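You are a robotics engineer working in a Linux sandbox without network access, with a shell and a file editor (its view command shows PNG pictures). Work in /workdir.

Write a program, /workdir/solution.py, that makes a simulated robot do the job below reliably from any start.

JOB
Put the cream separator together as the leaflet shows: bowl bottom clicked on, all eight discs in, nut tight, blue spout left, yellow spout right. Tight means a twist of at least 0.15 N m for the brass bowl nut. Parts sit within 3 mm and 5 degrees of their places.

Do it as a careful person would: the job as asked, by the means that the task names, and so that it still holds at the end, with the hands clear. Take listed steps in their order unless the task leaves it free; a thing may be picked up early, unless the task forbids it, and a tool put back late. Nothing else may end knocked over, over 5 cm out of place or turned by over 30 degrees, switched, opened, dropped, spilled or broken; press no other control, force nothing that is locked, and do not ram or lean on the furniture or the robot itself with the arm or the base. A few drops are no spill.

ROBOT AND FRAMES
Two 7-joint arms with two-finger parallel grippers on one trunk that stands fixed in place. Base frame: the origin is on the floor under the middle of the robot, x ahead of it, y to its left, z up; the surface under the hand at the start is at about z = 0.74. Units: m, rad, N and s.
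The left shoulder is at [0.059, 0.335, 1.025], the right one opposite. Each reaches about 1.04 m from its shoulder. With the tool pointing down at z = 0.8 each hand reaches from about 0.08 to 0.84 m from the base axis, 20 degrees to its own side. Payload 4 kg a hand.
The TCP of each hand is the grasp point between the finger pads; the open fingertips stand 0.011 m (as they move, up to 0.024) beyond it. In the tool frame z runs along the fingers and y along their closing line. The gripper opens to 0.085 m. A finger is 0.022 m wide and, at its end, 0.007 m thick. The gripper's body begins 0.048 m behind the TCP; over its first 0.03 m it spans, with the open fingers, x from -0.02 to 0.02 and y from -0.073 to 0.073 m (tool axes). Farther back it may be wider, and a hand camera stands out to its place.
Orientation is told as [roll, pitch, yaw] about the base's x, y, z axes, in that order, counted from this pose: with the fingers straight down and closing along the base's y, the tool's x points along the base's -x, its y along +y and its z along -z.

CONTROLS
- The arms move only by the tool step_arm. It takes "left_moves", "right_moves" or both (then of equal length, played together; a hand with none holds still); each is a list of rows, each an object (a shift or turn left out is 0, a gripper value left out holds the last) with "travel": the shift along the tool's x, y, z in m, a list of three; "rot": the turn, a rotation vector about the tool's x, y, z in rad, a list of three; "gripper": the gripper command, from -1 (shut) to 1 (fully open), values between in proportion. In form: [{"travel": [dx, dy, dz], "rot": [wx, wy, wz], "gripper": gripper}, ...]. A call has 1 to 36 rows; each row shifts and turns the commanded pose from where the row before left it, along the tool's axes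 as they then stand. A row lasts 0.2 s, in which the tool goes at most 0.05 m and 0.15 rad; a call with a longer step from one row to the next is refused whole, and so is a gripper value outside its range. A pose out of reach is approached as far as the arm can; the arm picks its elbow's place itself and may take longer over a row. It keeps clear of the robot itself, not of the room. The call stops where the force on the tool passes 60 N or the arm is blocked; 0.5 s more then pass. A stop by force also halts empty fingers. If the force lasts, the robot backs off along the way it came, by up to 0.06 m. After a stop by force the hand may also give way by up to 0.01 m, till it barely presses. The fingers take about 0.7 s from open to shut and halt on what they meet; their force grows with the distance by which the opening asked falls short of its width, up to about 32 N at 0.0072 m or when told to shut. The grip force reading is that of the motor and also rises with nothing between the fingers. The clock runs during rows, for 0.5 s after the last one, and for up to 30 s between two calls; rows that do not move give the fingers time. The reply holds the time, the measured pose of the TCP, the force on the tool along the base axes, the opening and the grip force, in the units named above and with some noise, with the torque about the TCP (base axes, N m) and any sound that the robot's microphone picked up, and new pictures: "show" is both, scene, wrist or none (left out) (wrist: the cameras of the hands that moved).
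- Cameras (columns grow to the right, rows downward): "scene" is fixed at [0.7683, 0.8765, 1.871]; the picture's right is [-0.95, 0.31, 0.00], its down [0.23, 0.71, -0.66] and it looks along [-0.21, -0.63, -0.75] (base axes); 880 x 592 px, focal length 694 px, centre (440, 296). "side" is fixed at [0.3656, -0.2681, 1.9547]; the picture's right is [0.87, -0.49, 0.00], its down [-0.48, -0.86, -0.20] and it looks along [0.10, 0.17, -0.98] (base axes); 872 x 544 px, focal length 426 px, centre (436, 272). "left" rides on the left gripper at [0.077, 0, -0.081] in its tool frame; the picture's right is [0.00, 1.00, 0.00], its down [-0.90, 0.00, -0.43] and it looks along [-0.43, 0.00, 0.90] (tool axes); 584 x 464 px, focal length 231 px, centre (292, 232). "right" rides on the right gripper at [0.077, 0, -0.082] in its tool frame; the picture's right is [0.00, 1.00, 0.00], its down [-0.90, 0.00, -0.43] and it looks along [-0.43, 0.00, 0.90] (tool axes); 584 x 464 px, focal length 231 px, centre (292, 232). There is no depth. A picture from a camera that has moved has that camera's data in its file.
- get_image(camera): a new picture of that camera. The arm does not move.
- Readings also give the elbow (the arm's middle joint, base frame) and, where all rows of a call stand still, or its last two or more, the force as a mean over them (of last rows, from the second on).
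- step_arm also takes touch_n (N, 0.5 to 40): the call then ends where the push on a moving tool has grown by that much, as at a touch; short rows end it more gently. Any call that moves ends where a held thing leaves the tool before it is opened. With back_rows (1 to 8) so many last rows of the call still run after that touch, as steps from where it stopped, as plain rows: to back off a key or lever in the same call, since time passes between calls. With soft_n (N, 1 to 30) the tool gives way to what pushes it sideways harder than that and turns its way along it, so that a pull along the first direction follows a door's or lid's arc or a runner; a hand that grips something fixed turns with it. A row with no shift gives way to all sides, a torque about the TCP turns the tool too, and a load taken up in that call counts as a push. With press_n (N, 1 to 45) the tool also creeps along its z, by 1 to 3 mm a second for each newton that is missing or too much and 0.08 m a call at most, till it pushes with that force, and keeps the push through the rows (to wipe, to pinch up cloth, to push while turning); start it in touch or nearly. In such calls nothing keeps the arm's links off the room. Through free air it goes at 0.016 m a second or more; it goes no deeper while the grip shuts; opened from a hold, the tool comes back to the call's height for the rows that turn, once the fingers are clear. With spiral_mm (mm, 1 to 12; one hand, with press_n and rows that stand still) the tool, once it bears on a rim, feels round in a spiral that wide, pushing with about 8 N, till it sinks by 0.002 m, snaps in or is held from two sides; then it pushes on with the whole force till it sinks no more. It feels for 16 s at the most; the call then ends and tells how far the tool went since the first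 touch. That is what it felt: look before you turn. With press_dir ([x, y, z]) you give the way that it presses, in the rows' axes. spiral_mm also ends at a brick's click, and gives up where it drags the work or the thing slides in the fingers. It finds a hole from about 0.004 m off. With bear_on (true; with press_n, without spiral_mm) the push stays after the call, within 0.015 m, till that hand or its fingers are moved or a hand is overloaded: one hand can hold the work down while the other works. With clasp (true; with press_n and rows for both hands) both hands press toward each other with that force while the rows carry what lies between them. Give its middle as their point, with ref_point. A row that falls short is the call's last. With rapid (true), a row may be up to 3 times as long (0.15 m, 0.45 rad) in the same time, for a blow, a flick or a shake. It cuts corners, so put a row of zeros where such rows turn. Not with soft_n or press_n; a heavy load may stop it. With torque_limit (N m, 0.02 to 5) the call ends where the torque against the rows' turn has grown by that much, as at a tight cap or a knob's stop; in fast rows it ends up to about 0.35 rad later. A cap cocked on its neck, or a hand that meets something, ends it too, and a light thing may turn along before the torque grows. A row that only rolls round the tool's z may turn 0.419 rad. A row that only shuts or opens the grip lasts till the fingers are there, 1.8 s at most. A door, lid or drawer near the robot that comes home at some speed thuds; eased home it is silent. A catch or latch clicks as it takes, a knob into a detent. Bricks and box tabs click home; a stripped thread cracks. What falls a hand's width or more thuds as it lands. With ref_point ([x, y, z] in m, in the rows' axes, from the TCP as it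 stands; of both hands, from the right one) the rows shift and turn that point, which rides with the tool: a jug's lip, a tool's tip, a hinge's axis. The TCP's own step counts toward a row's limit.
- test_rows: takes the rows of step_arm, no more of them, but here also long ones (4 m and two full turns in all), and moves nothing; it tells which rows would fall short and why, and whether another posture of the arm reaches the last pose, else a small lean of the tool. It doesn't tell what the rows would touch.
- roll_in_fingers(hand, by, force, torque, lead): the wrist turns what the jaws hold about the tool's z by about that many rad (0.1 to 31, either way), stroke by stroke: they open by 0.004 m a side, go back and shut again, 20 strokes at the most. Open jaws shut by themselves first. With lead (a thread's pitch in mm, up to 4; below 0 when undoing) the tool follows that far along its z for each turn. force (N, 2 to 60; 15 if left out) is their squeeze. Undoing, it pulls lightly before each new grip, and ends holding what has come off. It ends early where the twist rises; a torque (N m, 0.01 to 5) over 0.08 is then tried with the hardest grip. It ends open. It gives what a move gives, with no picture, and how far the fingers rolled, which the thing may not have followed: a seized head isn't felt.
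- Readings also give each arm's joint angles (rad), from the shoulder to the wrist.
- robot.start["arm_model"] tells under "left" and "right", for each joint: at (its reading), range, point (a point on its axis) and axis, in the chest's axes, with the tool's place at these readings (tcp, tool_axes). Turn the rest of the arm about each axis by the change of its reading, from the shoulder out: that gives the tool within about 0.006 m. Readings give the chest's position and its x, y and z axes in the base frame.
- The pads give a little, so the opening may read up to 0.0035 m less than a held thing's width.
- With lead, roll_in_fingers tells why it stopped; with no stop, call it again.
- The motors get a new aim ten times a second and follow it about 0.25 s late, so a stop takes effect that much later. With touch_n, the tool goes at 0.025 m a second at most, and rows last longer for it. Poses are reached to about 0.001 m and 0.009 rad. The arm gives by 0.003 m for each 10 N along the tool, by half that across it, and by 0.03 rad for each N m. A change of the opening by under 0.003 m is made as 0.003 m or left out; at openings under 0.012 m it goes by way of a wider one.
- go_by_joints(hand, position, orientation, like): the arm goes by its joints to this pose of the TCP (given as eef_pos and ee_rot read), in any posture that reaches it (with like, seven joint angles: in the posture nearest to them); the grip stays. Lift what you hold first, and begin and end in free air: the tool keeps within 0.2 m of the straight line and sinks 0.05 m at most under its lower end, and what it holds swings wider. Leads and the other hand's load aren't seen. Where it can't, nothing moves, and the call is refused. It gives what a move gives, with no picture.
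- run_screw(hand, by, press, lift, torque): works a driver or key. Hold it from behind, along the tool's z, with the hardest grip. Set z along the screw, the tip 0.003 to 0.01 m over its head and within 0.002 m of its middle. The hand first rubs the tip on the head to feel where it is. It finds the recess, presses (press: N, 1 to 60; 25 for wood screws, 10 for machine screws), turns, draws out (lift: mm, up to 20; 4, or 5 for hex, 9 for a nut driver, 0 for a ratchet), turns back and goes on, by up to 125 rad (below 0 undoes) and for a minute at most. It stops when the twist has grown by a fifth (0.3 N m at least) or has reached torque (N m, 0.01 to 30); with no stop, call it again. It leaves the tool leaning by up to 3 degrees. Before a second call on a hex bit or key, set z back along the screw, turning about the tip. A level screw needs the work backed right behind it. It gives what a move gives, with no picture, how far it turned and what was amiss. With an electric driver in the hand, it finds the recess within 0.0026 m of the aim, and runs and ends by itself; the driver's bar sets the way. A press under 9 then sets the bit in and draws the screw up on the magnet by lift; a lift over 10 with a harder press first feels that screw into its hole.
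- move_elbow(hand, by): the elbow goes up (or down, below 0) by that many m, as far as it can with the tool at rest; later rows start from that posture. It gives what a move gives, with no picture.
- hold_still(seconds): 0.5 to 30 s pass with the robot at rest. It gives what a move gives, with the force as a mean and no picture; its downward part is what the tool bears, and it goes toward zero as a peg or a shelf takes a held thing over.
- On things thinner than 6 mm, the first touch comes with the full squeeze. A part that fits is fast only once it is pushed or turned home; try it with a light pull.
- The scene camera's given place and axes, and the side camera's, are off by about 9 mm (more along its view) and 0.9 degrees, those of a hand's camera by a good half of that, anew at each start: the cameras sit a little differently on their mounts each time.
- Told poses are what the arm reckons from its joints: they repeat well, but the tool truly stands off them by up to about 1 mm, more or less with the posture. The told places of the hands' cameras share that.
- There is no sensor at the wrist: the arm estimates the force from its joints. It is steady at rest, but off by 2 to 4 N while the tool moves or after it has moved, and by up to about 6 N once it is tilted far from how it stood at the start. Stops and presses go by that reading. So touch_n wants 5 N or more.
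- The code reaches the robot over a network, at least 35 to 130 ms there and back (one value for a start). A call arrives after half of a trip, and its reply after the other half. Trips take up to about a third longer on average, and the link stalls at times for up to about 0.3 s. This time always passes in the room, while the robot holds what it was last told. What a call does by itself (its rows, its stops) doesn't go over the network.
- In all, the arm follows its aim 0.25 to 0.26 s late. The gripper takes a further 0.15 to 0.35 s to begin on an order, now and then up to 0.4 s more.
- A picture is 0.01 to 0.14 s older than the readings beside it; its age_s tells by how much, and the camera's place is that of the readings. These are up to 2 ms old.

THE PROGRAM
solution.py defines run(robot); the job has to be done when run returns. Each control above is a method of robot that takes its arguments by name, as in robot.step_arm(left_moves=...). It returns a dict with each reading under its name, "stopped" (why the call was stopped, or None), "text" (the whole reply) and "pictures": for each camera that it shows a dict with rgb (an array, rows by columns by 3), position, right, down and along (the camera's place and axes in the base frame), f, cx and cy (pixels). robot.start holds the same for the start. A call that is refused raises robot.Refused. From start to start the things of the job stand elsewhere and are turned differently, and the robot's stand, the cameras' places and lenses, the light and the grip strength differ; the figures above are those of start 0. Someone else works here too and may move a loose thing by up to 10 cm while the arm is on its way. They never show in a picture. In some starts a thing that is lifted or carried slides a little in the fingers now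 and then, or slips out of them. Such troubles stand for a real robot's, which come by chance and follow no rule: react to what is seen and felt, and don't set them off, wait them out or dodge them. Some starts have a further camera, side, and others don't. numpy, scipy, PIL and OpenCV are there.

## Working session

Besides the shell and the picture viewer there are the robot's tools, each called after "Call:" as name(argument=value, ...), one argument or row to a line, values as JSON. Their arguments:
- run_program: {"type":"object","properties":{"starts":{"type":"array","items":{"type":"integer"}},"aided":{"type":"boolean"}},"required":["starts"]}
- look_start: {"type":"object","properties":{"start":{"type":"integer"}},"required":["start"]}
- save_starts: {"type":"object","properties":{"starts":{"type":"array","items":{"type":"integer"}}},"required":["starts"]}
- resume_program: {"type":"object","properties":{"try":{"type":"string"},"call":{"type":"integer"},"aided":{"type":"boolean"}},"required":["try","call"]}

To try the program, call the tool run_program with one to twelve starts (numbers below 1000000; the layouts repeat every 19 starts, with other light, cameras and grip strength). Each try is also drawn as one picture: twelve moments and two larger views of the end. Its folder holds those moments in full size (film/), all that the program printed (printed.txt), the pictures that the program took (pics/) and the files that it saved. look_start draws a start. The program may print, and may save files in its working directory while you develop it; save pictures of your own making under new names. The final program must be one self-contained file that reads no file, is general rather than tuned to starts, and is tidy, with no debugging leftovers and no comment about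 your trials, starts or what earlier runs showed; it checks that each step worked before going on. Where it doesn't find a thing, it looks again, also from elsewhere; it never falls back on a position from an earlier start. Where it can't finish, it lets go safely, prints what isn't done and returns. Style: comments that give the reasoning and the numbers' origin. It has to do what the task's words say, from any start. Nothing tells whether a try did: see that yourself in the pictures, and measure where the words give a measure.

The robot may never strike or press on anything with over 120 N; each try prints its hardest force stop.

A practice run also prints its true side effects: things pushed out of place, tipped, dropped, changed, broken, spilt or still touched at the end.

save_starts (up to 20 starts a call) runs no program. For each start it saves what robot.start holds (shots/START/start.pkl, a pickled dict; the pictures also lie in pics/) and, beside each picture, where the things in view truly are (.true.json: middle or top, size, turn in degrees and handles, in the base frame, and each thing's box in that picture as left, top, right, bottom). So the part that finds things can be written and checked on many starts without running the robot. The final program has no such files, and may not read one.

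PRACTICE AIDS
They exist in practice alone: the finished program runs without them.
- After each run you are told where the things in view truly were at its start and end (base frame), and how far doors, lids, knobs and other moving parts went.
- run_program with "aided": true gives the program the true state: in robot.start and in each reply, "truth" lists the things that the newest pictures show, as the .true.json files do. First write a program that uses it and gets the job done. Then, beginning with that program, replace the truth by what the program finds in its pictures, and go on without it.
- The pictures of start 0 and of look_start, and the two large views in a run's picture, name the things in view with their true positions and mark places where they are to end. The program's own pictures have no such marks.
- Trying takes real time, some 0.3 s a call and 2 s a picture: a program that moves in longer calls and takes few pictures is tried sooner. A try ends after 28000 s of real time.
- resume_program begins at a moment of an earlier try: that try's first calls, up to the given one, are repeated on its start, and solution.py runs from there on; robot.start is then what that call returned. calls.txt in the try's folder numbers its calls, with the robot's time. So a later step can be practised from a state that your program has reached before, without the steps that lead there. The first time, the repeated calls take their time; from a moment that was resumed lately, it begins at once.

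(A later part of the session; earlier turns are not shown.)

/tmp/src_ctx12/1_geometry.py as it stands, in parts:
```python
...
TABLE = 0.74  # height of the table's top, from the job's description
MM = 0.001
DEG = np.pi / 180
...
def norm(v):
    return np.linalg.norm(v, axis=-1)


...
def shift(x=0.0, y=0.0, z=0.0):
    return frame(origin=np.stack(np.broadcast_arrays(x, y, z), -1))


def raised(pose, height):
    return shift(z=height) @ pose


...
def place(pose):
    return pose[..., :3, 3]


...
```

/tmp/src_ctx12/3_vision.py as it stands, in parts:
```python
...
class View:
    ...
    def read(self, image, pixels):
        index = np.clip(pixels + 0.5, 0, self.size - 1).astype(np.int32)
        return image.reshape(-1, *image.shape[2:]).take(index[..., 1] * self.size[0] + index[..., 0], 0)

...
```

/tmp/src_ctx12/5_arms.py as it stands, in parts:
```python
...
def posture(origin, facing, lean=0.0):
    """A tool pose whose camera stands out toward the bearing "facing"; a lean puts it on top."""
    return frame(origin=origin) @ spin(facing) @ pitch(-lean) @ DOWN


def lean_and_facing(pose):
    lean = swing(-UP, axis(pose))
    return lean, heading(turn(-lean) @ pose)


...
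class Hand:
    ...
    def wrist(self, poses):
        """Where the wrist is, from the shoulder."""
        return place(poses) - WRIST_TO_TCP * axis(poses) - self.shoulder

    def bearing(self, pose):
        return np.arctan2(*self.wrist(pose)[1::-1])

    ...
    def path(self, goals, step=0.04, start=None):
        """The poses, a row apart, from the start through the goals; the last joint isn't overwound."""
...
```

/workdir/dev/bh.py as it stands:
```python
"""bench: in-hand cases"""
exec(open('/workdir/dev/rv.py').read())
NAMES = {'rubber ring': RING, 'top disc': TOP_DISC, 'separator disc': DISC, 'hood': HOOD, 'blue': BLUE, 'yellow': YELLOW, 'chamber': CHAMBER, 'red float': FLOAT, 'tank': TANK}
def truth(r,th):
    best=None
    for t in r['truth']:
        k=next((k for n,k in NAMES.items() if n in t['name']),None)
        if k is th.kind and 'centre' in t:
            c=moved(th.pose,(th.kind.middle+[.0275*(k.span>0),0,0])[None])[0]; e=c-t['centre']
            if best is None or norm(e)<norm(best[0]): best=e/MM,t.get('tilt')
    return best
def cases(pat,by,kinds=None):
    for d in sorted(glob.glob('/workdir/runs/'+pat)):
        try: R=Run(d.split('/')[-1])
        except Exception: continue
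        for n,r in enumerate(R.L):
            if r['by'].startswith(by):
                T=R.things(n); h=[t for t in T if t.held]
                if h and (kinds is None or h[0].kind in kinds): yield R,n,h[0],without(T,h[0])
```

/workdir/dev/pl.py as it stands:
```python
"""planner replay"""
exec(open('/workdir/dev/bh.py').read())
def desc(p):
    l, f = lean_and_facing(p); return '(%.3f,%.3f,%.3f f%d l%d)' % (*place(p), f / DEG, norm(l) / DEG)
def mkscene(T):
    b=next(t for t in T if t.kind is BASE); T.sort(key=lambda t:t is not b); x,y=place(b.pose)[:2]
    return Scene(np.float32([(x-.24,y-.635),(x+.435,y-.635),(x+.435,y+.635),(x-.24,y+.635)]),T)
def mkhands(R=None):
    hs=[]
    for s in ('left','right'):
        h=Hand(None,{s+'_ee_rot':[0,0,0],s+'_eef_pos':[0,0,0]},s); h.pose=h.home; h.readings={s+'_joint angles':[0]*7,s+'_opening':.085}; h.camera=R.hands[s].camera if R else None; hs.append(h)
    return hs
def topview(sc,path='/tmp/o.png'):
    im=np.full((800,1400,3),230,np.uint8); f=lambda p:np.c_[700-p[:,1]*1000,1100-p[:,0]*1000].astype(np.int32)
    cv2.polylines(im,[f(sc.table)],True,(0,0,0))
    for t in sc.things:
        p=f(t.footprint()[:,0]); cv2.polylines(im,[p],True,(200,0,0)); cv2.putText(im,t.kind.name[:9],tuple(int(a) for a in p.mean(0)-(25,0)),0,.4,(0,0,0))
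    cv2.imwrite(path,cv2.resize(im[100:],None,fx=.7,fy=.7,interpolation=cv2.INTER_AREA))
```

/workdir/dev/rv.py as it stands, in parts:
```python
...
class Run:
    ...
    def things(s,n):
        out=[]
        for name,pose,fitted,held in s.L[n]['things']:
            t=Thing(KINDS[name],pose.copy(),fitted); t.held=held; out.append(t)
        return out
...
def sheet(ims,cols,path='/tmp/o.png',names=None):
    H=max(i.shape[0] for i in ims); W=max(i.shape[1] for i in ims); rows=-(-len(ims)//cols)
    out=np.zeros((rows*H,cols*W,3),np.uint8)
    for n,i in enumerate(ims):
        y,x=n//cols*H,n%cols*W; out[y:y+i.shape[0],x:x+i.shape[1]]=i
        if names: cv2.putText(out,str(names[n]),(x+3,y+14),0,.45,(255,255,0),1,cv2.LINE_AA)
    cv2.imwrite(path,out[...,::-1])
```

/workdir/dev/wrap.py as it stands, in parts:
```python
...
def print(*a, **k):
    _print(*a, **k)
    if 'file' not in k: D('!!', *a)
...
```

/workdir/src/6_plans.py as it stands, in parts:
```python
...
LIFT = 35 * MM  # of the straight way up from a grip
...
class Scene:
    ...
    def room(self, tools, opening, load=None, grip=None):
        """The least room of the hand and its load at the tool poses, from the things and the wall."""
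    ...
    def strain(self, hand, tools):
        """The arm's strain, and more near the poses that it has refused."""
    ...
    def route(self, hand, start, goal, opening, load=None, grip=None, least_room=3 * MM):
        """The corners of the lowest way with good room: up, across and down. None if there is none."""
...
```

Call:
resume_program(
  try="034_start133",
  call=461,
  aided=true,
)

```text
start 133: the program ran to its end; ended at 882 s after 104 calls; force stops 0; side effects: none; picture: runs/035_start133/film.png
truly, at the start (base frame, m): red rubber ring middle [0.745, 0.289, 0.742], turned -81.0 degrees; separator disc middle [0.444, -0.046, 0.753], turned 99.0 degrees; separator disc middle [0.454, 0.143, 0.753], turned -172.0 degrees; separator disc middle [0.426, 0.234, 0.753], turned -94.0 degrees; separator disc middle [0.494, 0.368, 0.753], turned 121.0 degrees; separator disc middle [0.542, -0.039, 0.753], turned -163.0 degrees; separator disc middle [0.54, 0.103, 0.753], turned -94.0 degrees; separator disc middle [0.523, 0.232, 0.753], turned -7.0 degrees; separator disc middle [0.619, 0.344, 0.753], turned -34.0 degrees; white top disc middle [0.772, 0.172, 0.758], turned -125.0 degrees; separator bowl hood middle [0.648, 0.144, 0.784], turned -91.0 degrees; blue skim spout middle [0.467, -0.339, 0.786], turned -112.0 degrees; yellow cream spout middle [0.504, -0.587, 0.756], turned -107.0 degrees; white float chamber middle [0.806, -0.313, 0.76], turned -18.0 degrees; red float middle [0.76, -0.119, 0.75], turned -51.0 degrees; steel milk tank middle [0.676, -0.552, 0.773], turned 87.0 degrees
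truly, at the end (base frame, m): 
disc: no way is found to pick up the disc
disc: not where it was: disc
disc: no clear way for the left hand
disc: no clear way for the left hand
disc: no clear way for the left hand
disc: no clear way for the left hand
disc: no clear way for the left hand
disc: no clear way for the left hand
disc: no clear way for the left hand
disc: no clear way for the left hand
disc: no clear way for the left hand
disc: no clear way for the left hand
disc: no clear way for the left hand
disc: no clear way for the left hand
disc: no clear way for the left hand
disc: no clear way for the left hand
disc: no clear way for the left hand
disc: no clear way for the left hand
disc: no clear way for the left hand
disc: no clear way for the left hand
disc: no clear way for the left hand
disc: no clear way for the left hand
disc: no clear way for the left hand
disc: no clear way for the left hand
disc: no clear way for the left hand
disc: no clear way for the left hand
The separator is put together.
The left hand stays where it is: no clear way for the left hand
```

Call:
run_program(
  starts=[122,136,120,126,130,125],
  aided=true,
)

```text
start 122: the program ran to its end; ended at 357 s after 219 calls; force stops 0; side effects: none; picture: runs/036_start122/film.png
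truly, at the start (base frame, m): red rubber ring middle [0.546, 0.29, 0.745], turned 3.0 degrees; separator disc middle [0.364, 0.038, 0.753], turned -114.0 degrees; separator disc middle [0.367, 0.144, 0.753], turned -88.0 degrees; separator disc middle [0.373, 0.23, 0.753], turned -90.0 degrees; separator disc middle [0.372, 0.316, 0.753], turned -96.0 degrees; separator disc middle [0.463, 0.039, 0.753], turned -84.0 degrees; separator disc middle [0.456, 0.145, 0.753], turned -89.0 degrees; separator disc middle [0.456, 0.272, 0.753], turned -95.0 degrees; separator disc middle [0.522, 0.464, 0.753], turned 33.0 degrees; white top disc middle [0.604, 0.175, 0.758], turned -79.0 degrees; separator bowl hood middle [0.654, 0.334, 0.784], turned -149.0 degrees; blue skim spout middle [0.394, -0.282, 0.786], turned -79.0 degrees; yellow cream spout middle [0.405, -0.498, 0.756], turned -125.0 degrees; white float chamber middle [0.654, -0.18, 0.76], turned 92.0 degrees; red float middle [0.539, -0.312, 0.75], turned -168.0 degrees; steel milk tank middle [0.643, -0.461, 0.773], turned -117.0 degrees
truly, at the end (base frame, m): red rubber ring middle [0.546, 0.29, 0.745], turned 3.0 degrees; separator disc middle [0.364, 0.038, 0.753], turned -114.0 degrees; separator disc middle [0.367, 0.144, 0.753], turned -88.0 degrees; separator disc middle [0.373, 0.23, 0.753], turned -90.0 degrees; separator disc middle [0.372, 0.316, 0.753], turned -96.0 degrees; separator disc middle [0.463, 0.039, 0.753], turned -84.0 degrees; separator disc middle [0.456, 0.145, 0.753], turned -89.0 degrees; separator disc middle [0.456, 0.272, 0.753], turned -95.0 degrees; separator disc middle [0.522, 0.464, 0.753], turned 33.0 degrees; white top disc middle [0.604, 0.175, 0.758],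 turned -79.0 degrees; separator bowl hood middle [0.654, 0.334, 0.784], turned -149.0 degrees; blue skim spout middle [0.537, -0.052, 0.846], turned -89.0 degrees; yellow cream spout middle [0.537, -0.106, 0.902], turned -92.0 degrees; white float chamber middle [0.537, -0.078, 0.932], turned 90.0 degrees; red float middle [0.539, -0.312, 0.75], turned -168.0 degrees; steel milk tank middle [0.538, -0.078, 0.979], turned -120.0 degrees
The separator is put together.

start 136: the program ran to its end; ended at 351 s after 221 calls; force stops 0; side effects: none; picture: runs/036_start136/film.png
truly, at the start (base frame, m): red rubber ring middle [0.681, 0.457, 0.748], turned -86.0 degrees; separator disc middle [0.454, 0.115, 0.753], turned -58.0 degrees; separator disc middle [0.454, 0.216, 0.753], turned 122.0 degrees; separator disc middle [0.446, 0.348, 0.753], turned -88.0 degrees; separator disc middle [0.441, 0.444, 0.753], turned -133.0 degrees; separator disc middle [0.566, 0.141, 0.753], turned -130.0 degrees; separator disc middle [0.562, 0.24, 0.753], turned -80.0 degrees; separator disc middle [0.565, 0.34, 0.753], turned -79.0 degrees; separator disc middle [0.553, 0.473, 0.753], turned -51.0 degrees; white top disc middle [0.773, 0.256, 0.758], turned -5.0 degrees; separator bowl hood middle [0.672, 0.273, 0.784], turned -66.0 degrees; blue skim spout middle [0.488, -0.188, 0.786], turned -80.0 degrees; yellow cream spout middle [0.567, -0.351, 0.756], turned 22.0 degrees; white float chamber middle [0.729, -0.17, 0.76], turned -171.0 degrees; red float middle [0.78, -0.006, 0.75], turned -122.0 degrees; steel milk tank middle [0.876, -0.356, 0.773], turned 166.0 degrees
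truly, at the end (base frame, m): red rubber ring middle [0.681, 0.457, 0.748], turned -86.0 degrees; separator disc middle [0.454, 0.115, 0.753], turned -58.0 degrees; separator disc middle [0.454, 0.216, 0.753], turned 122.0 degrees; separator disc middle [0.446, 0.348, 0.753], turned -88.0 degrees; separator disc middle [0.441, 0.444, 0.753], turned -133.0 degrees; separator disc middle [0.566, 0.141, 0.753], turned -130.0 degrees; separator disc middle [0.562, 0.24, 0.753], turned -80.0 degrees; separator disc middle [0.565, 0.34, 0.753], turned -79.0 degrees; separator disc middle [0.553, 0.473, 0.753], turned -51.0 degrees; white top disc middle [0.773, 0.256, 0.758], turned -5.0 degrees; separator bowl hood middle [0.672, 0.273, 0.784], turned -66.0 degrees; blue skim spout middle [0.638, 0.047, 0.846], turned -90.0 degrees; yellow cream spout middle [0.639, -0.007, 0.902], turned -90.0 degrees; white float chamber middle [0.638, 0.02, 0.932], turned -171.0 degrees; red float middle [0.78, -0.006, 0.75], turned -122.0 degrees; steel milk tank middle [0.637, 0.02, 0.979], turned -147.0 degrees
truing up: no clear way for the left hand
The separator is put together.

start 120: the program ran to its end; ended at 427 s after 278 calls; force stops 0; side effects: none; picture: runs/036_start120/film.png
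truly, at the start (base frame, m): red rubber ring middle [0.507, 0.478, 0.742], turned -77.0 degrees; separator disc middle [0.259, 0.1, 0.753], turned 23.0 degrees; separator disc middle [0.302, 0.19, 0.753], turned -87.0 degrees; separator disc middle [0.307, 0.293, 0.753], turned -96.0 degrees; separator disc middle [0.314, 0.424, 0.753], turned 82.0 degrees; separator disc middle [0.361, 0.046, 0.753], turned -90.0 degrees; separator disc middle [0.389, 0.178, 0.753], turned -113.0 degrees; separator disc middle [0.39, 0.289, 0.753], turned -90.0 degrees; separator disc middle [0.405, 0.374, 0.753], turned -90.0 degrees; white top disc middle [0.578, 0.236, 0.758], turned -86.0 degrees; separator bowl hood middle [0.493, 0.235, 0.784], turned -90.0 degrees; blue skim spout middle [0.364, -0.244, 0.786], turned 70.0 degrees; yellow cream spout middle [0.388, -0.501, 0.756], turned 76.0 degrees; white float chamber middle [0.613, -0.207, 0.76], turned 116.0 degrees; red float middle [0.674, -0.051, 0.75], turned 120.0 degrees; steel milk tank middle [0.587, -0.447, 0.773], turned 57.0 degrees
truly, at the end (base frame, m): red rubber ring middle [0.507, 0.478, 0.742], turned -77.0 degrees; separator disc middle [0.259, 0.1, 0.753], turned 23.0 degrees; separator disc middle [0.302, 0.19, 0.753], turned -87.0 degrees; separator disc middle [0.307, 0.293, 0.753], turned -96.0 degrees; separator disc middle [0.314, 0.424, 0.753], turned 82.0 degrees; separator disc middle [0.361, 0.046, 0.753], turned -90.0 degrees; separator disc middle [0.389, 0.178, 0.753], turned -113.0 degrees; separator disc middle [0.39, 0.289, 0.753], turned -90.0 degrees; separator disc middle [0.405, 0.374, 0.753], turned -90.0 degrees; white top disc middle [0.578, 0.236, 0.758], turned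 -86.0 degrees; separator bowl hood middle [0.493, 0.235, 0.784], turned -90.0 degrees; blue skim spout middle [0.487, -0.002, 0.846], turned -87.0 degrees; yellow cream spout middle [0.489, -0.057, 0.902], turned -89.0 degrees; white float chamber middle [0.487, -0.029, 0.932], turned 132.0 degrees; red float middle [0.674, -0.051, 0.75], turned 120.0 degrees; steel milk tank middle [0.487, -0.028, 0.979], turned 56.0 degrees
float chamber: stopped in row 4 (right hand): the held thing left the tool; the commanded pose is now the measured one
The separator is put together.

start 126: the program ran to its end; ended at 410 s after 259 calls; force stops 0; side effects: none; picture: runs/036_start126/film.png
truly, at the start (base frame, m): red rubber ring middle [0.667, 0.287, 0.742], turned 84.0 degrees; separator disc middle [0.384, 0.027, 0.753], turned -103.0 degrees; separator disc middle [0.338, 0.168, 0.753], turned -158.0 degrees; separator disc middle [0.332, 0.27, 0.753], turned -79.0 degrees; separator disc middle [0.363, 0.413, 0.753], turned 69.0 degrees; separator disc middle [0.474, 0.04, 0.753], turned -173.0 degrees; separator disc middle [0.436, 0.147, 0.753], turned -89.0 degrees; separator disc middle [0.449, 0.28, 0.753], turned -91.0 degrees; separator disc middle [0.573, 0.394, 0.753], turned 168.0 degrees; white top disc middle [0.648, 0.184, 0.758], turned -78.0 degrees; separator bowl hood middle [0.547, 0.188, 0.784], turned -85.0 degrees; blue skim spout middle [0.366, -0.252, 0.786], turned -36.0 degrees; yellow cream spout middle [0.415, -0.476, 0.756], turned 25.0 degrees; white float chamber middle [0.564, -0.258, 0.76], turned -16.0 degrees; red float middle [0.686, -0.089, 0.75], turned 76.0 degrees; steel milk tank middle [0.609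, -0.523, 0.773], turned -91.0 degrees
truly, at the end (base frame, m): red rubber ring middle [0.667, 0.287, 0.742], turned 84.0 degrees; separator disc middle [0.384, 0.027, 0.753], turned -103.0 degrees; separator disc middle [0.338, 0.168, 0.753], turned -158.0 degrees; separator disc middle [0.332, 0.27, 0.753], turned -79.0 degrees; separator disc middle [0.363, 0.413, 0.753], turned 69.0 degrees; separator disc middle [0.474, 0.04, 0.753], turned -173.0 degrees; separator disc middle [0.436, 0.147, 0.753], turned -89.0 degrees; separator disc middle [0.449, 0.28, 0.753], turned -91.0 degrees; separator disc middle [0.573, 0.394, 0.753], turned 168.0 degrees; white top disc middle [0.648, 0.184, 0.758], turned -78.0 degrees; separator bowl hood middle [0.547, 0.188, 0.784], turned -85.0 degrees; blue skim spout middle [0.539, -0.054, 0.846], turned -91.0 degrees; yellow cream spout middle [0.54, -0.107, 0.902], turned -88.0 degrees; white float chamber middle [0.539, -0.079, 0.932], turned -16.0 degrees; red float middle [0.686, -0.089, 0.75], turned 76.0 degrees; steel milk tank middle [0.539, -0.079, 0.979], turned -92.0 degrees
The separator is put together.

start 130: the program ran to its end; ended at 405 s after 238 calls; force stops 0; side effects: none; picture: runs/036_start130/film.png
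truly, at the start (base frame, m): red rubber ring middle [0.631, 0.358, 0.748], turned -67.0 degrees; separator disc middle [0.399, 0.012, 0.753], turned -95.0 degrees; separator disc middle [0.412, 0.132, 0.753], turned 70.0 degrees; separator disc middle [0.41, 0.242, 0.753], turned -94.0 degrees; separator disc middle [0.486, 0.424, 0.753], turned 112.0 degrees; separator disc middle [0.489, 0.014, 0.753], turned -82.0 degrees; separator disc middle [0.504, 0.125, 0.753], turned -74.0 degrees; separator disc middle [0.505, 0.224, 0.753], turned -101.0 degrees; separator disc middle [0.511, 0.319, 0.753], turned -99.0 degrees; white top disc middle [0.623, 0.194, 0.758], turned 97.0 degrees; separator bowl hood middle [0.814, -0.102, 0.784], turned 93.0 degrees; blue skim spout middle [0.43, -0.293, 0.786], turned 79.0 degrees; yellow cream spout middle [0.462, -0.509, 0.756], turned -175.0 degrees; white float chamber middle [0.705, -0.261, 0.76], turned -55.0 degrees; red float middle [0.556, -0.259, 0.75], turned 19.0 degrees; steel milk tank middle [0.772, -0.534, 0.773], turned -146.0 degrees
truly, at the end (base frame, m): red rubber ring middle [0.631, 0.358, 0.748], turned -67.0 degrees; separator disc middle [0.399, 0.012, 0.753], turned -95.0 degrees; separator disc middle [0.412, 0.132, 0.753], turned 70.0 degrees; separator disc middle [0.41, 0.242, 0.753], turned -94.0 degrees; separator disc middle [0.486, 0.424, 0.753], turned 112.0 degrees; separator disc middle [0.489, 0.014, 0.753], turned -82.0 degrees; separator disc middle [0.504, 0.125, 0.753], turned -74.0 degrees; separator disc middle [0.505, 0.224, 0.753], turned -101.0 degrees; separator disc middle [0.511, 0.319, 0.753], turned -99.0 degrees; white top disc middle [0.623, 0.194, 0.758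], turned 97.0 degrees; separator bowl hood middle [0.814, -0.102, 0.784], turned 93.0 degrees; blue skim spout middle [0.588, -0.053, 0.846], turned -89.0 degrees; yellow cream spout middle [0.588, -0.107, 0.902], turned -92.0 degrees; white float chamber middle [0.588, -0.08, 0.932], turned -56.0 degrees; red float middle [0.556, -0.259, 0.75], turned 19.0 degrees; steel milk tank middle [0.588, -0.081, 0.979], turned -147.0 degrees
blue spout: the blue spout has been moved
The separator is put together.

start 125: the program ran to its end; ended at 428 s after 271 calls; force stops 0; side effects: none; picture: runs/036_start125/film.png
truly, at the start (base frame, m): red rubber ring middle [0.651, 0.507, 0.742], turned 108.0 degrees; separator disc middle [0.438, 0.099, 0.753], turned 47.0 degrees; separator disc middle [0.464, 0.19, 0.753], turned -92.0 degrees; separator disc middle [0.477, 0.286, 0.753], turned -2.0 degrees; separator disc middle [0.444, 0.542, 0.753], turned -174.0 degrees; separator disc middle [0.558, 0.118, 0.753], turned -34.0 degrees; separator disc middle [0.628, 0.225, 0.753], turned -97.0 degrees; separator disc middle [0.555, 0.331, 0.753], turned -90.0 degrees; separator disc middle [0.482, 0.435, 0.753], turned -128.0 degrees; white top disc middle [0.74, 0.327, 0.758], turned -165.0 degrees; separator bowl hood middle [0.775, 0.456, 0.784], turned -144.0 degrees; blue skim spout middle [0.483, -0.177, 0.786], turned -79.0 degrees; yellow cream spout middle [0.502, -0.464, 0.756], turned 24.0 degrees; white float chamber middle [0.67, -0.185, 0.76], turned -82.0 degrees; red float middle [0.809, -0.058, 0.75], turned -179.0 degrees; steel milk tank middle [0.709, -0.354, 0.773], turned -99.0 degrees
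truly, at the end (base frame, m): red rubber ring middle [0.651, 0.507, 0.742], turned 108.0 degrees; separator disc middle [0.438, 0.099, 0.753], turned 47.0 degrees; separator disc middle [0.464, 0.19, 0.753], turned -92.0 degrees; separator disc middle [0.477, 0.286, 0.753], turned -2.0 degrees; separator disc middle [0.444, 0.542, 0.753], turned -174.0 degrees; separator disc middle [0.558, 0.118, 0.753], turned -34.0 degrees; separator disc middle [0.628, 0.225, 0.753], turned -97.0 degrees; separator disc middle [0.555, 0.331, 0.753], turned -90.0 degrees; white top disc middle [0.74, 0.327, 0.758], turned -165.0 degrees; separator bowl hood middle [0.775, 0.456, 0.784], turned -144.0 degrees; blue skim spout middle [0.636, 0.048, 0.846], turned -88.0 degrees; yellow cream spout middle [0.636, -0.007, 0.902], turned -91.0 degrees; white float chamber middle [0.637, 0.021, 0.932], turned -98.0 degrees; red float middle [0.809, -0.058, 0.75], turned -179.0 degrees; steel milk tank middle [0.637, 0.02, 0.979], turned -115.0 degrees; black tap plug middle [0.638, 0.02, 0.995], turned 99.0 degrees
plug: the plug isn't seen to have reached its seat
truing up: no clear way for the left hand
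The separator is put together.
```

```bash
cd /workdir; head -40 runs/035_start133/dev.txt | cut -c1-200; for s in 122 136 120 126 130 125; do echo == $s; awk '/SIGHT/{p=1} p' runs/036_start$s/dev.txt | cut -c1-170 | sed 's/^\[\([0-9]*\)|[0-9]*\] */\1 /' | grep -v "SIGHT blue\|check1"; done
```

```text
[715|1682] to do ['disc', 'top disc']
[715|1686]   NOWAY
[715|1696] BLUE SPOUT left c2.2 (0.495,-0.323,0.838 f-51 l29) (0.532,0.437,0.838 f0 l29)  STOP tilt 0>0>0
[724|1701]   inspect v0 0.75 err [-0.7  1.3 -0. ] tilt 0.0/0 
[735|1721]   fingers 0.72 v2 err [-1.2  2.2 -0.2] tilt 1.9/2 op 4.3 chg [-0.6 -0.6 -3.1] 1.7
[735|1724]   held left c2.2 (0.495,-0.322,0.873 f-52 l30) (0.534,0.435,0.837 f0 l29)  STOP tilt 1>0>0
[742|1739]   fingers 0.73 v3 err [-2.3  0.1 -0.8] tilt 0.7/1 op 4.3 chg [-0.2  0.3  0.2] 0.5
[749|1753]   lower  [-97.1 509.4  -1.3] [-1.3  0.5  2.4]
[755|1764]   set down
[755|1764]   MADE ROOM True
[755|1764] !! disc: no way is found to pick up the disc
[757|1767] DISC right c0.2 (0.526,-0.373,0.785 f0 l0) (0.638,-0.129,0.904 f0 l0)  seat
[763|1779]   inspect v5 0.91 err [-0.8  0.2  0. ] tilt 180.0/180 
[769|1788] DISC left c8.3 (0.516,-0.368,0.768 f-75 l70) (0.480,0.126,0.802 f-90 l54)  STOP tilt 180>55>0
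[778|1803]   inspect v7 0.58 err [-0.7  1.4  0. ] tilt 180.0/180 
[791|1827]   fingers 0.86 v9 err [-0.8  1.1 -0. ] tilt 179.4/180 op 62.1 chg [ 0.4 -0.5  0.4] 0.7
[791|1829]   held left c8.3 (0.516,-0.367,0.803 f-74 l70) (0.480,0.126,0.802 f-89 l55)  STOP tilt 179>55>0
[797|1842]   fingers 0.54 v10 err [ 0.1 -0.7 -0.3] tilt 55.0/55 op 62.1 chg [ 0.5  0.1 -0. ] 0.2
[803|1852]   lower  [-157.6  262.6   53.5] [-1.9  0.4 -0.2]
[808|1862]   set down
[813|1870] DISC right c0.2 (0.480,0.120,0.785 f30 l0) (0.638,-0.129,0.904 f0 l0)  seat
[826|1898] !! disc: not where it was: disc
[839|1920]   FOUND [('disc', array([484.4, 202.1, 753. ]), 180, False)]
[839|1925] DISC left c8.3 (0.488,0.197,0.773 f-60 l40) (0.486,0.039,0.796 f-39 l88)  STOP tilt 179>55>0
[848|1941]   inspect v17 0.28 err [-0.6  0.2 -0. ] tilt 180.0/180 
[862|1965]   fingers 0.75 v19 err [-0.1  0.4 -0.1] tilt 179.2/180 op 61.3 chg [-0.1 -0.6  0.4] 0.6
[862|1968]   held left c7.5 (0.488,0.197,0.808 f-60 l40) (0.482,0.197,0.782 f-45 l85)  STOP tilt 179>55>0
[871|1987]   fingers 0.77 v20 err [ 0.2 -0.  -1.1] tilt 54.7/54 op 61.3 chg [ 0.1 -0.1  0. ] 0.4
[876|1998]   lower TOUCH [-147.8  319.9   43.3] [-1.5  0.4  1. ]
[882|2008]   set down
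[882|2008] !! disc: no clear way for the left hand
[882|2009] !! disc: no clear way for the left hand
[882|2009] !! disc: no clear way for the left hand
[882|2009] !! disc: no clear way for the left hand
[882|2010] !! disc: no clear way for the left hand
[882|2010] !! disc: no clear way for the left hand
[882|2010] !! disc: no clear way for the left hand
[882|2010] !! disc: no clear way for the left hand
[882|2011] !! disc: no clear way for the left hand
[882|2011] !! disc: no clear way for the left hand
== 122
304 SIGHT yell turned -0.6 [ 1.3 -0.8] v51 | amber [ 0.9 -0.7] blue [ 0.3 -1.2] y-89 float [   0.9 -232.7] tank [ 0.9 -1.7] yell [ 1.3 -0.2] y-91
304 OFFSETS [ 1.5 -1.1] [ 1.3 -1.3] [ 1.5 -2.1] worst 2.5
331 CENTRED [ 1.5 -2.1]
342 SIGHT yell turned -1.6 [-0.5  0.2] v53 | amber [-1.1  1.3] blue [-0.7 -0.2] y-89 float [   0.9 -232.7] tank [-0.1  1.3] yell [-0.2  0.8] y-92
342 OFFSETS [-0.3  0.3] [-0.6  1.4] [-0.1  1.4] worst 1.6
353 check2 0.80 v55 off [ 0.2  0.9 -0.6] axis [0.2 2.2] tilt 0.3  seat err [ 0.1  0.1 -0.3] tilt 0.0/0
353 doubts []
353 !! The separator is put together.
357 END peak MB 223 cpu 42
== 136
319 SIGHT yell turned 0.2 [ 1.4 -0.2] v51 | amber [1.4 0.1] blue [ 1.4 -0.4] y-90 float [143.4 -25.9] tank [0.4 0.1] yell [2.4 0.6] y-90
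319 OFFSETS [ 1.5 -0.3] [ 1.4 -0. ] [ 0.4 -0.4] worst 1.5
326 !! truing up: no clear way for the left hand
333 SIGHT yell turned 0.2 [ 1.6 -0.6] v53 | amber [1.4 0.1] blue [ 1.4 -0.4] y-90 float [143.4 -25.9] tank [0.4 0.1] yell [2.4 0.6] y-90
333 OFFSETS [ 1.6 -0.3] [ 1.5 -0.3] [ 0.4 -0.5] worst 1.6
344 check2 0.81 v55 off [-0.3  0.7 -1. ] axis [0.1 0.2] tilt 0.3  seat err [-0.  -0.6 -0.3] tilt 0.0/0
344 doubts []
344 !! The separator is put together.
350 END peak MB 221 cpu 43
== 120
377 SIGHT yell turned 0.7 [ 0.8 -2.9] v64 | amber [ 0.8 -1.4] blue [ 0.7 -1.9] y-88 float [186.8 -22.4] tank [ 0.8 -1.4] yell [ 1.3 -1.9] y-89
377 OFFSETS [ 1.  -2.3] [ 0.4 -1.6] [ 0.6 -1.7] worst 2.5
401 CENTRED [ 1.  -2.3]
412 SIGHT yell turned 0.7 [ 0.7 -1.6] v66 | amber [-0.2 -0.4] blue [ 1.2 -0.9] y-87 float [186.8 -22.4] tank [-0.2  0.6] yell [ 1.3 -0.9] y-89
412 OFFSETS [ 0.5 -0.8] [-0.2 -0.2] [-0.4  0.5] worst 0.9
423 check2 0.78 v68 off [-0.5  0.4 -1.3] axis [-0.9  0.9] tilt 0.2  seat err [-0.2 -0.1 -0.3] tilt 0.0/0
423 doubts []
423 !! The separator is put together.
427 END peak MB 223 cpu 53
== 126
357 SIGHT yell turned 1.8 [ 2.1 -1.8] v59 | amber [ 2.  -0.6] blue [ 1.5 -1. ] y-91 float [149.   -8.6] tank [ 3.  -1.6] yell [ 2.  -0.1] y-88
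357 OFFSETS [ 0.8 -0.9] [ 1.5 -1.8] [ 2.  -2.5] worst 3.2
383 CENTRED [ 2.  -2.5]
394 SIGHT yell turned 2.8 [ 1.5 -1.1] v61 | amber [2.  1.4] blue [ 1.5 -1. ] y-91 float [149.   -8.6] tank [2.  1.4] yell [2.  0.9] y-88
394 OFFSETS [ 0.3 -0.7] [0.9 0.2] [1.1 0.6] worst 1.3
406 check2 0.80 v63 off [ 0.8  1.  -1.4] axis [1.9 1.6] tilt 0.2  seat err [-0.8 -0.8 -0.3] tilt 0.0/0
406 doubts []
406 !! The separator is put together.
410 END peak MB 227 cpu 48
== 130
353 SIGHT yell turned -1.3 [0.6 1. ] v56 | amber [0.9 0.8] blue [0.4 0.3] y-89 float [ -32.1 -179.2] tank [-0.1  0.8] yell [0.9 1.3] y-92
353 OFFSETS [1.1 1.2] [1.3 1. ] [0.5 0.9] worst 1.6
379 CENTRED [1.6 1.2]
389 SIGHT yell turned -1.3 [0.1 0.5] v58 | amber [-0.1 -0.2] blue [ 0.4 -0.7] y-89 float [ -32.1 -179.2] tank [-0.1 -1.2] yell [0.9 0.3] y-92
389 OFFSETS [0.5 0.5] [ 0.5 -0.3] [ 0.3 -1. ] worst 1.0
401 check2 0.81 v60 off [-0.2  0.1 -0.1] axis [ 0.1 -0.9] tilt 0.2  seat err [ 0.4  0.2 -0.3] tilt 0.0/0
401 doubts []
401 !! The separator is put together.
405 END peak MB 221 cpu 47
== 125
397 SIGHT yell turned -1.3 [-1.5 -0.4] v64 | amber [-1.4  0.7] blue [-1.5  0.2] y-88 float [170.6 -78.3] tank [-1.4 -0.3] yell [-2.   0.2] y-91
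397 OFFSETS [-1.2 -0.3] [-1.4  0.2] [-1.  -0.3] worst 1.4
403 !! truing up: no clear way for the left hand
410 SIGHT yell turned -1.3 [-1.3 -0.4] v66 | amber [-1.4  0.7] blue [-1.5  0.2] y-88 float [170.6 -78.3] tank [-1.4 -0.3] yell [-2.   0.2] y-91
410 OFFSETS [-1.4 -0.3] [-1.5  0.2] [-0.9 -0.5] worst 1.5
422 check2 0.84 v68 off [ 0.2  0.5 -0.4] axis [-0.6 -0. ] tilt 0.1  seat err [ 0.6 -0.2 -0.3] tilt 0.0/0
422 doubts []
422 !! The separator is put together.
427 END peak MB 221 cpu 52
```

```bash
cd /workdir; cat > dev/t78.py <<'E'
exec(open('/workdir/dev/pl.py').read())
R=Run('035*133'); print(len(R.L))
sheet([cv2.resize(R.rgb(n),None,fx=.6,fy=.6,interpolation=cv2.INTER_AREA) for n in (7,9,10,11,17,20)],3)
E
python dev/t78.py; tail -5 runs/035_start133/calls.txt; ls runs/035_start133/film
```

```text
21
561 874.8 s step_arm
562 876.7 s step_arm
563 877.6 s step_arm
564 878.8 s step_arm
565 882.2 s step_arm
00_0s.png
01_28s.png
02_84s.png
03_113s.png
04_168s.png
05_210s.png
06_300s.png
07_375s.png
08_518s.png
09_640s.png
10_833s.png
11_882s.png
```

View /workdir/runs/035_start133/film.png

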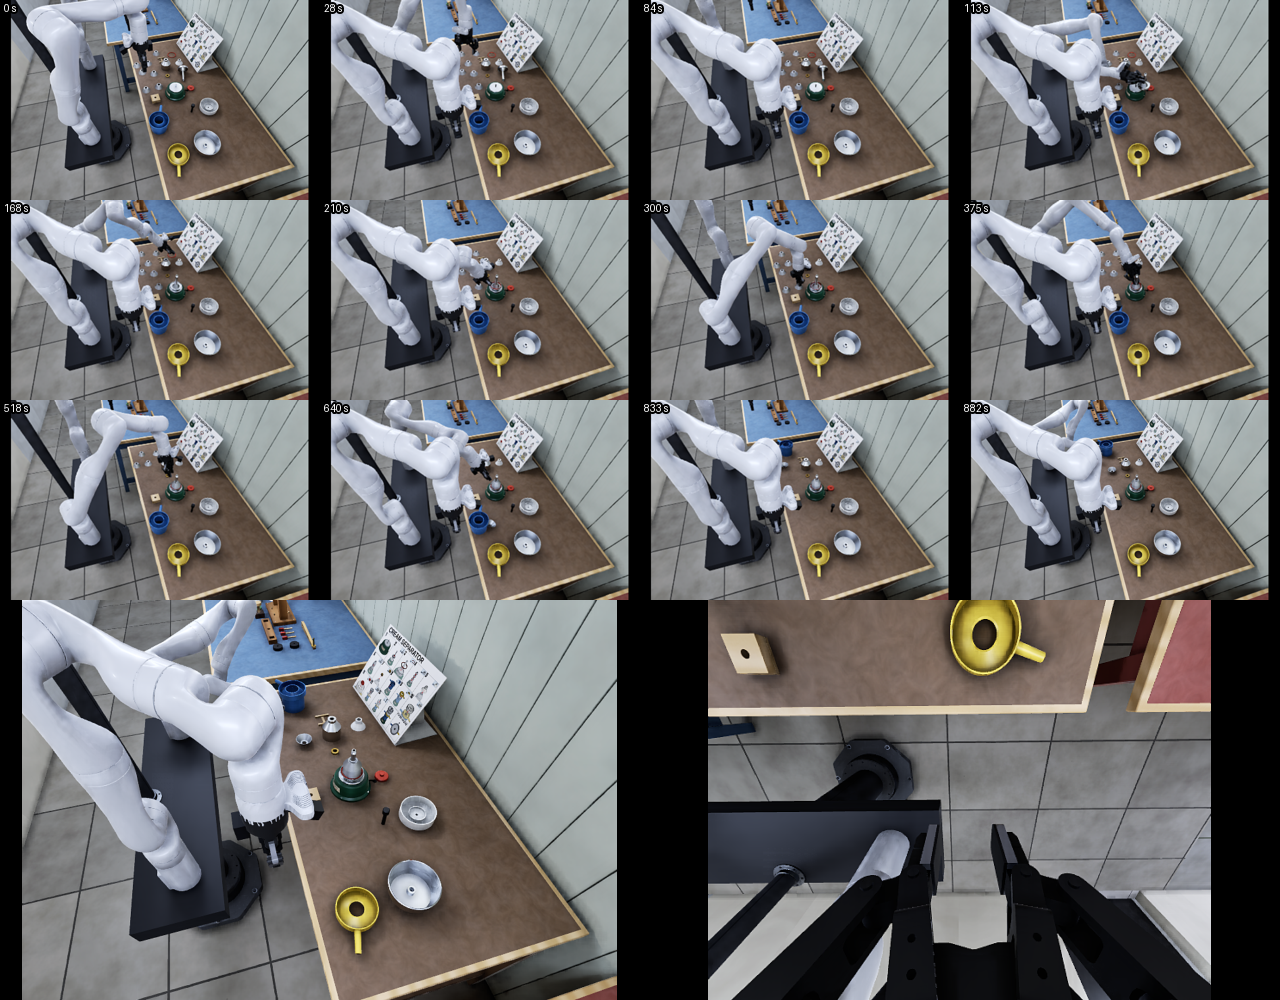

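```bash
cd /workdir; cat > dev/t79.py <<'E'
exec(open('/workdir/dev/pl.py').read())
R=Run('035*133'); T=R.things(20); sc=mkscene(T); hs=mkhands(R); h=hs[0]
d=[t for t in T if t.held][0]; d.pose=shift(.482,.197,TABLE)
p=posture((0.482,0.197,0.782),-45*DEG,85*DEG); p=raised(p@shift(z=-1.5*LIFT),5*MM+LIFT); h.pose=p
print(desc(p),h.wrist(p)*1000,norm(h.wrist(p)),h.strain(p),h.strain(raised(p,np.array([0,.02,.045,.075,.11,.15]))),sc.room(p,.076),sc.room(raised(p,np.array([.02,.045,.075,.11,.15])),.076))
print(sc.route(h,p,h.home,.076))
poses=h.path([h.home],.025,start=p); print(h.strain(poses),[round(sc.room(q,.076)/MM) for q in poses])
topview(sc)
E
python dev/t79.py
```

```text
(0.445,0.234,0.827 f-45 l85) [ 167.   120.  -171.2] 0.26761084468506385 0.8958039562513036 [0.9 1.2 inf inf inf inf] 0.02 0.02
[array([[ 1. ,  0. ,  0. ,  0.4],
       [ 0. , -1. ,  0. ,  0.6],
       [ 0. ,  0. , -1. ,  0.9],
       [ 0. ,  0. ,  0. ,  1. ]]), array([[ 1. ,  0. ,  0. ,  0.3],
       [ 0. , -1. ,  0. ,  0.5],
       [ 0. ,  0. , -1. ,  1.1],
       [ 0. ,  0. ,  0. ,  1. ]]), array([[ 1. ,  0. ,  0. ,  0.3],
       [ 0. , -1. ,  0. ,  0.5],
       [ 0. ,  0. , -1. ,  1.1],
       [ 0. ,  0. ,  0. ,  1. ]])]
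[0.9 inf inf inf inf inf 1.1 0.7 0.3 0.1 0.1 0.1 0.  0.  0.  0.  0.  0. ] [20, 20, 20, 20, 20, 20, 20, 20, 20, 20, 20, 20, 20, 20, 20, 20, 20, 20]
```

```bash
cd /workdir; cat >> dev/t79.py <<'E'
print(R.L[20]['st'])
p0=p
for dz in (0,.003,.006):
  for dl in (-2,0,2):
    p=posture((0.482,0.197,0.782+dz),-45*DEG,(85+dl)*DEG); p=raised(p@shift(z=-1.5*LIFT),5*MM+LIFT); h.pose=p
    turned=lean_and_facing(p)[1]+h.bearing(h.home)-h.bearing(p)
    print(dz,dl,'%.2f'%h.strain(p),sc.route(h,p,h.home,.076) is not None,sc.route(h,p,posture(place(h.home),turned),.076) is not None)
E
python dev/t79.py | tail -12 | cut -c1-600
```

```text
       [ 0. ,  0. ,  0. ,  1. ]])]
[0.9 inf inf inf inf inf 1.1 0.7 0.3 0.1 0.1 0.1 0.  0.  0.  0.  0.  0. ] [20, 20, 20, 20, 20, 20, 20, 20, 20, 20, 20, 20, 20, 20, 20, 20, 20, 20]
{'left_eef_pos': [0.4815, 0.1968, 0.8169], 'left_ee_rot': [0.005, 1.494, 2.363], 'left_wrist_force': [-2.2, 1.6, -1.1], 'left_moment': [-0.51, -0.24, 0.6], 'left_opening': 0.0613, 'left_finger_force': 38.8, 'left_joint angles': [-0.475, 1.429, -0.077, 2.388, 1.223, -1.655, 0.661], 'left_elbow': [0.428, 0.5251, 1.0839], "left joints allow a turn about the tool's z of": [2.443, -5.411], 'left_mean force': [0.22, -1.07, -0.52]}
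0 -2 1.06 False False
0 0 0.90 True True
0 2 0.74 True True
0.003 -2 1.10 False False
0.003 0 0.93 True True
0.003 2 0.78 True True
0.006 -2 1.14 False False
0.006 0 0.97 False True
0.006 2 0.82 True True
```

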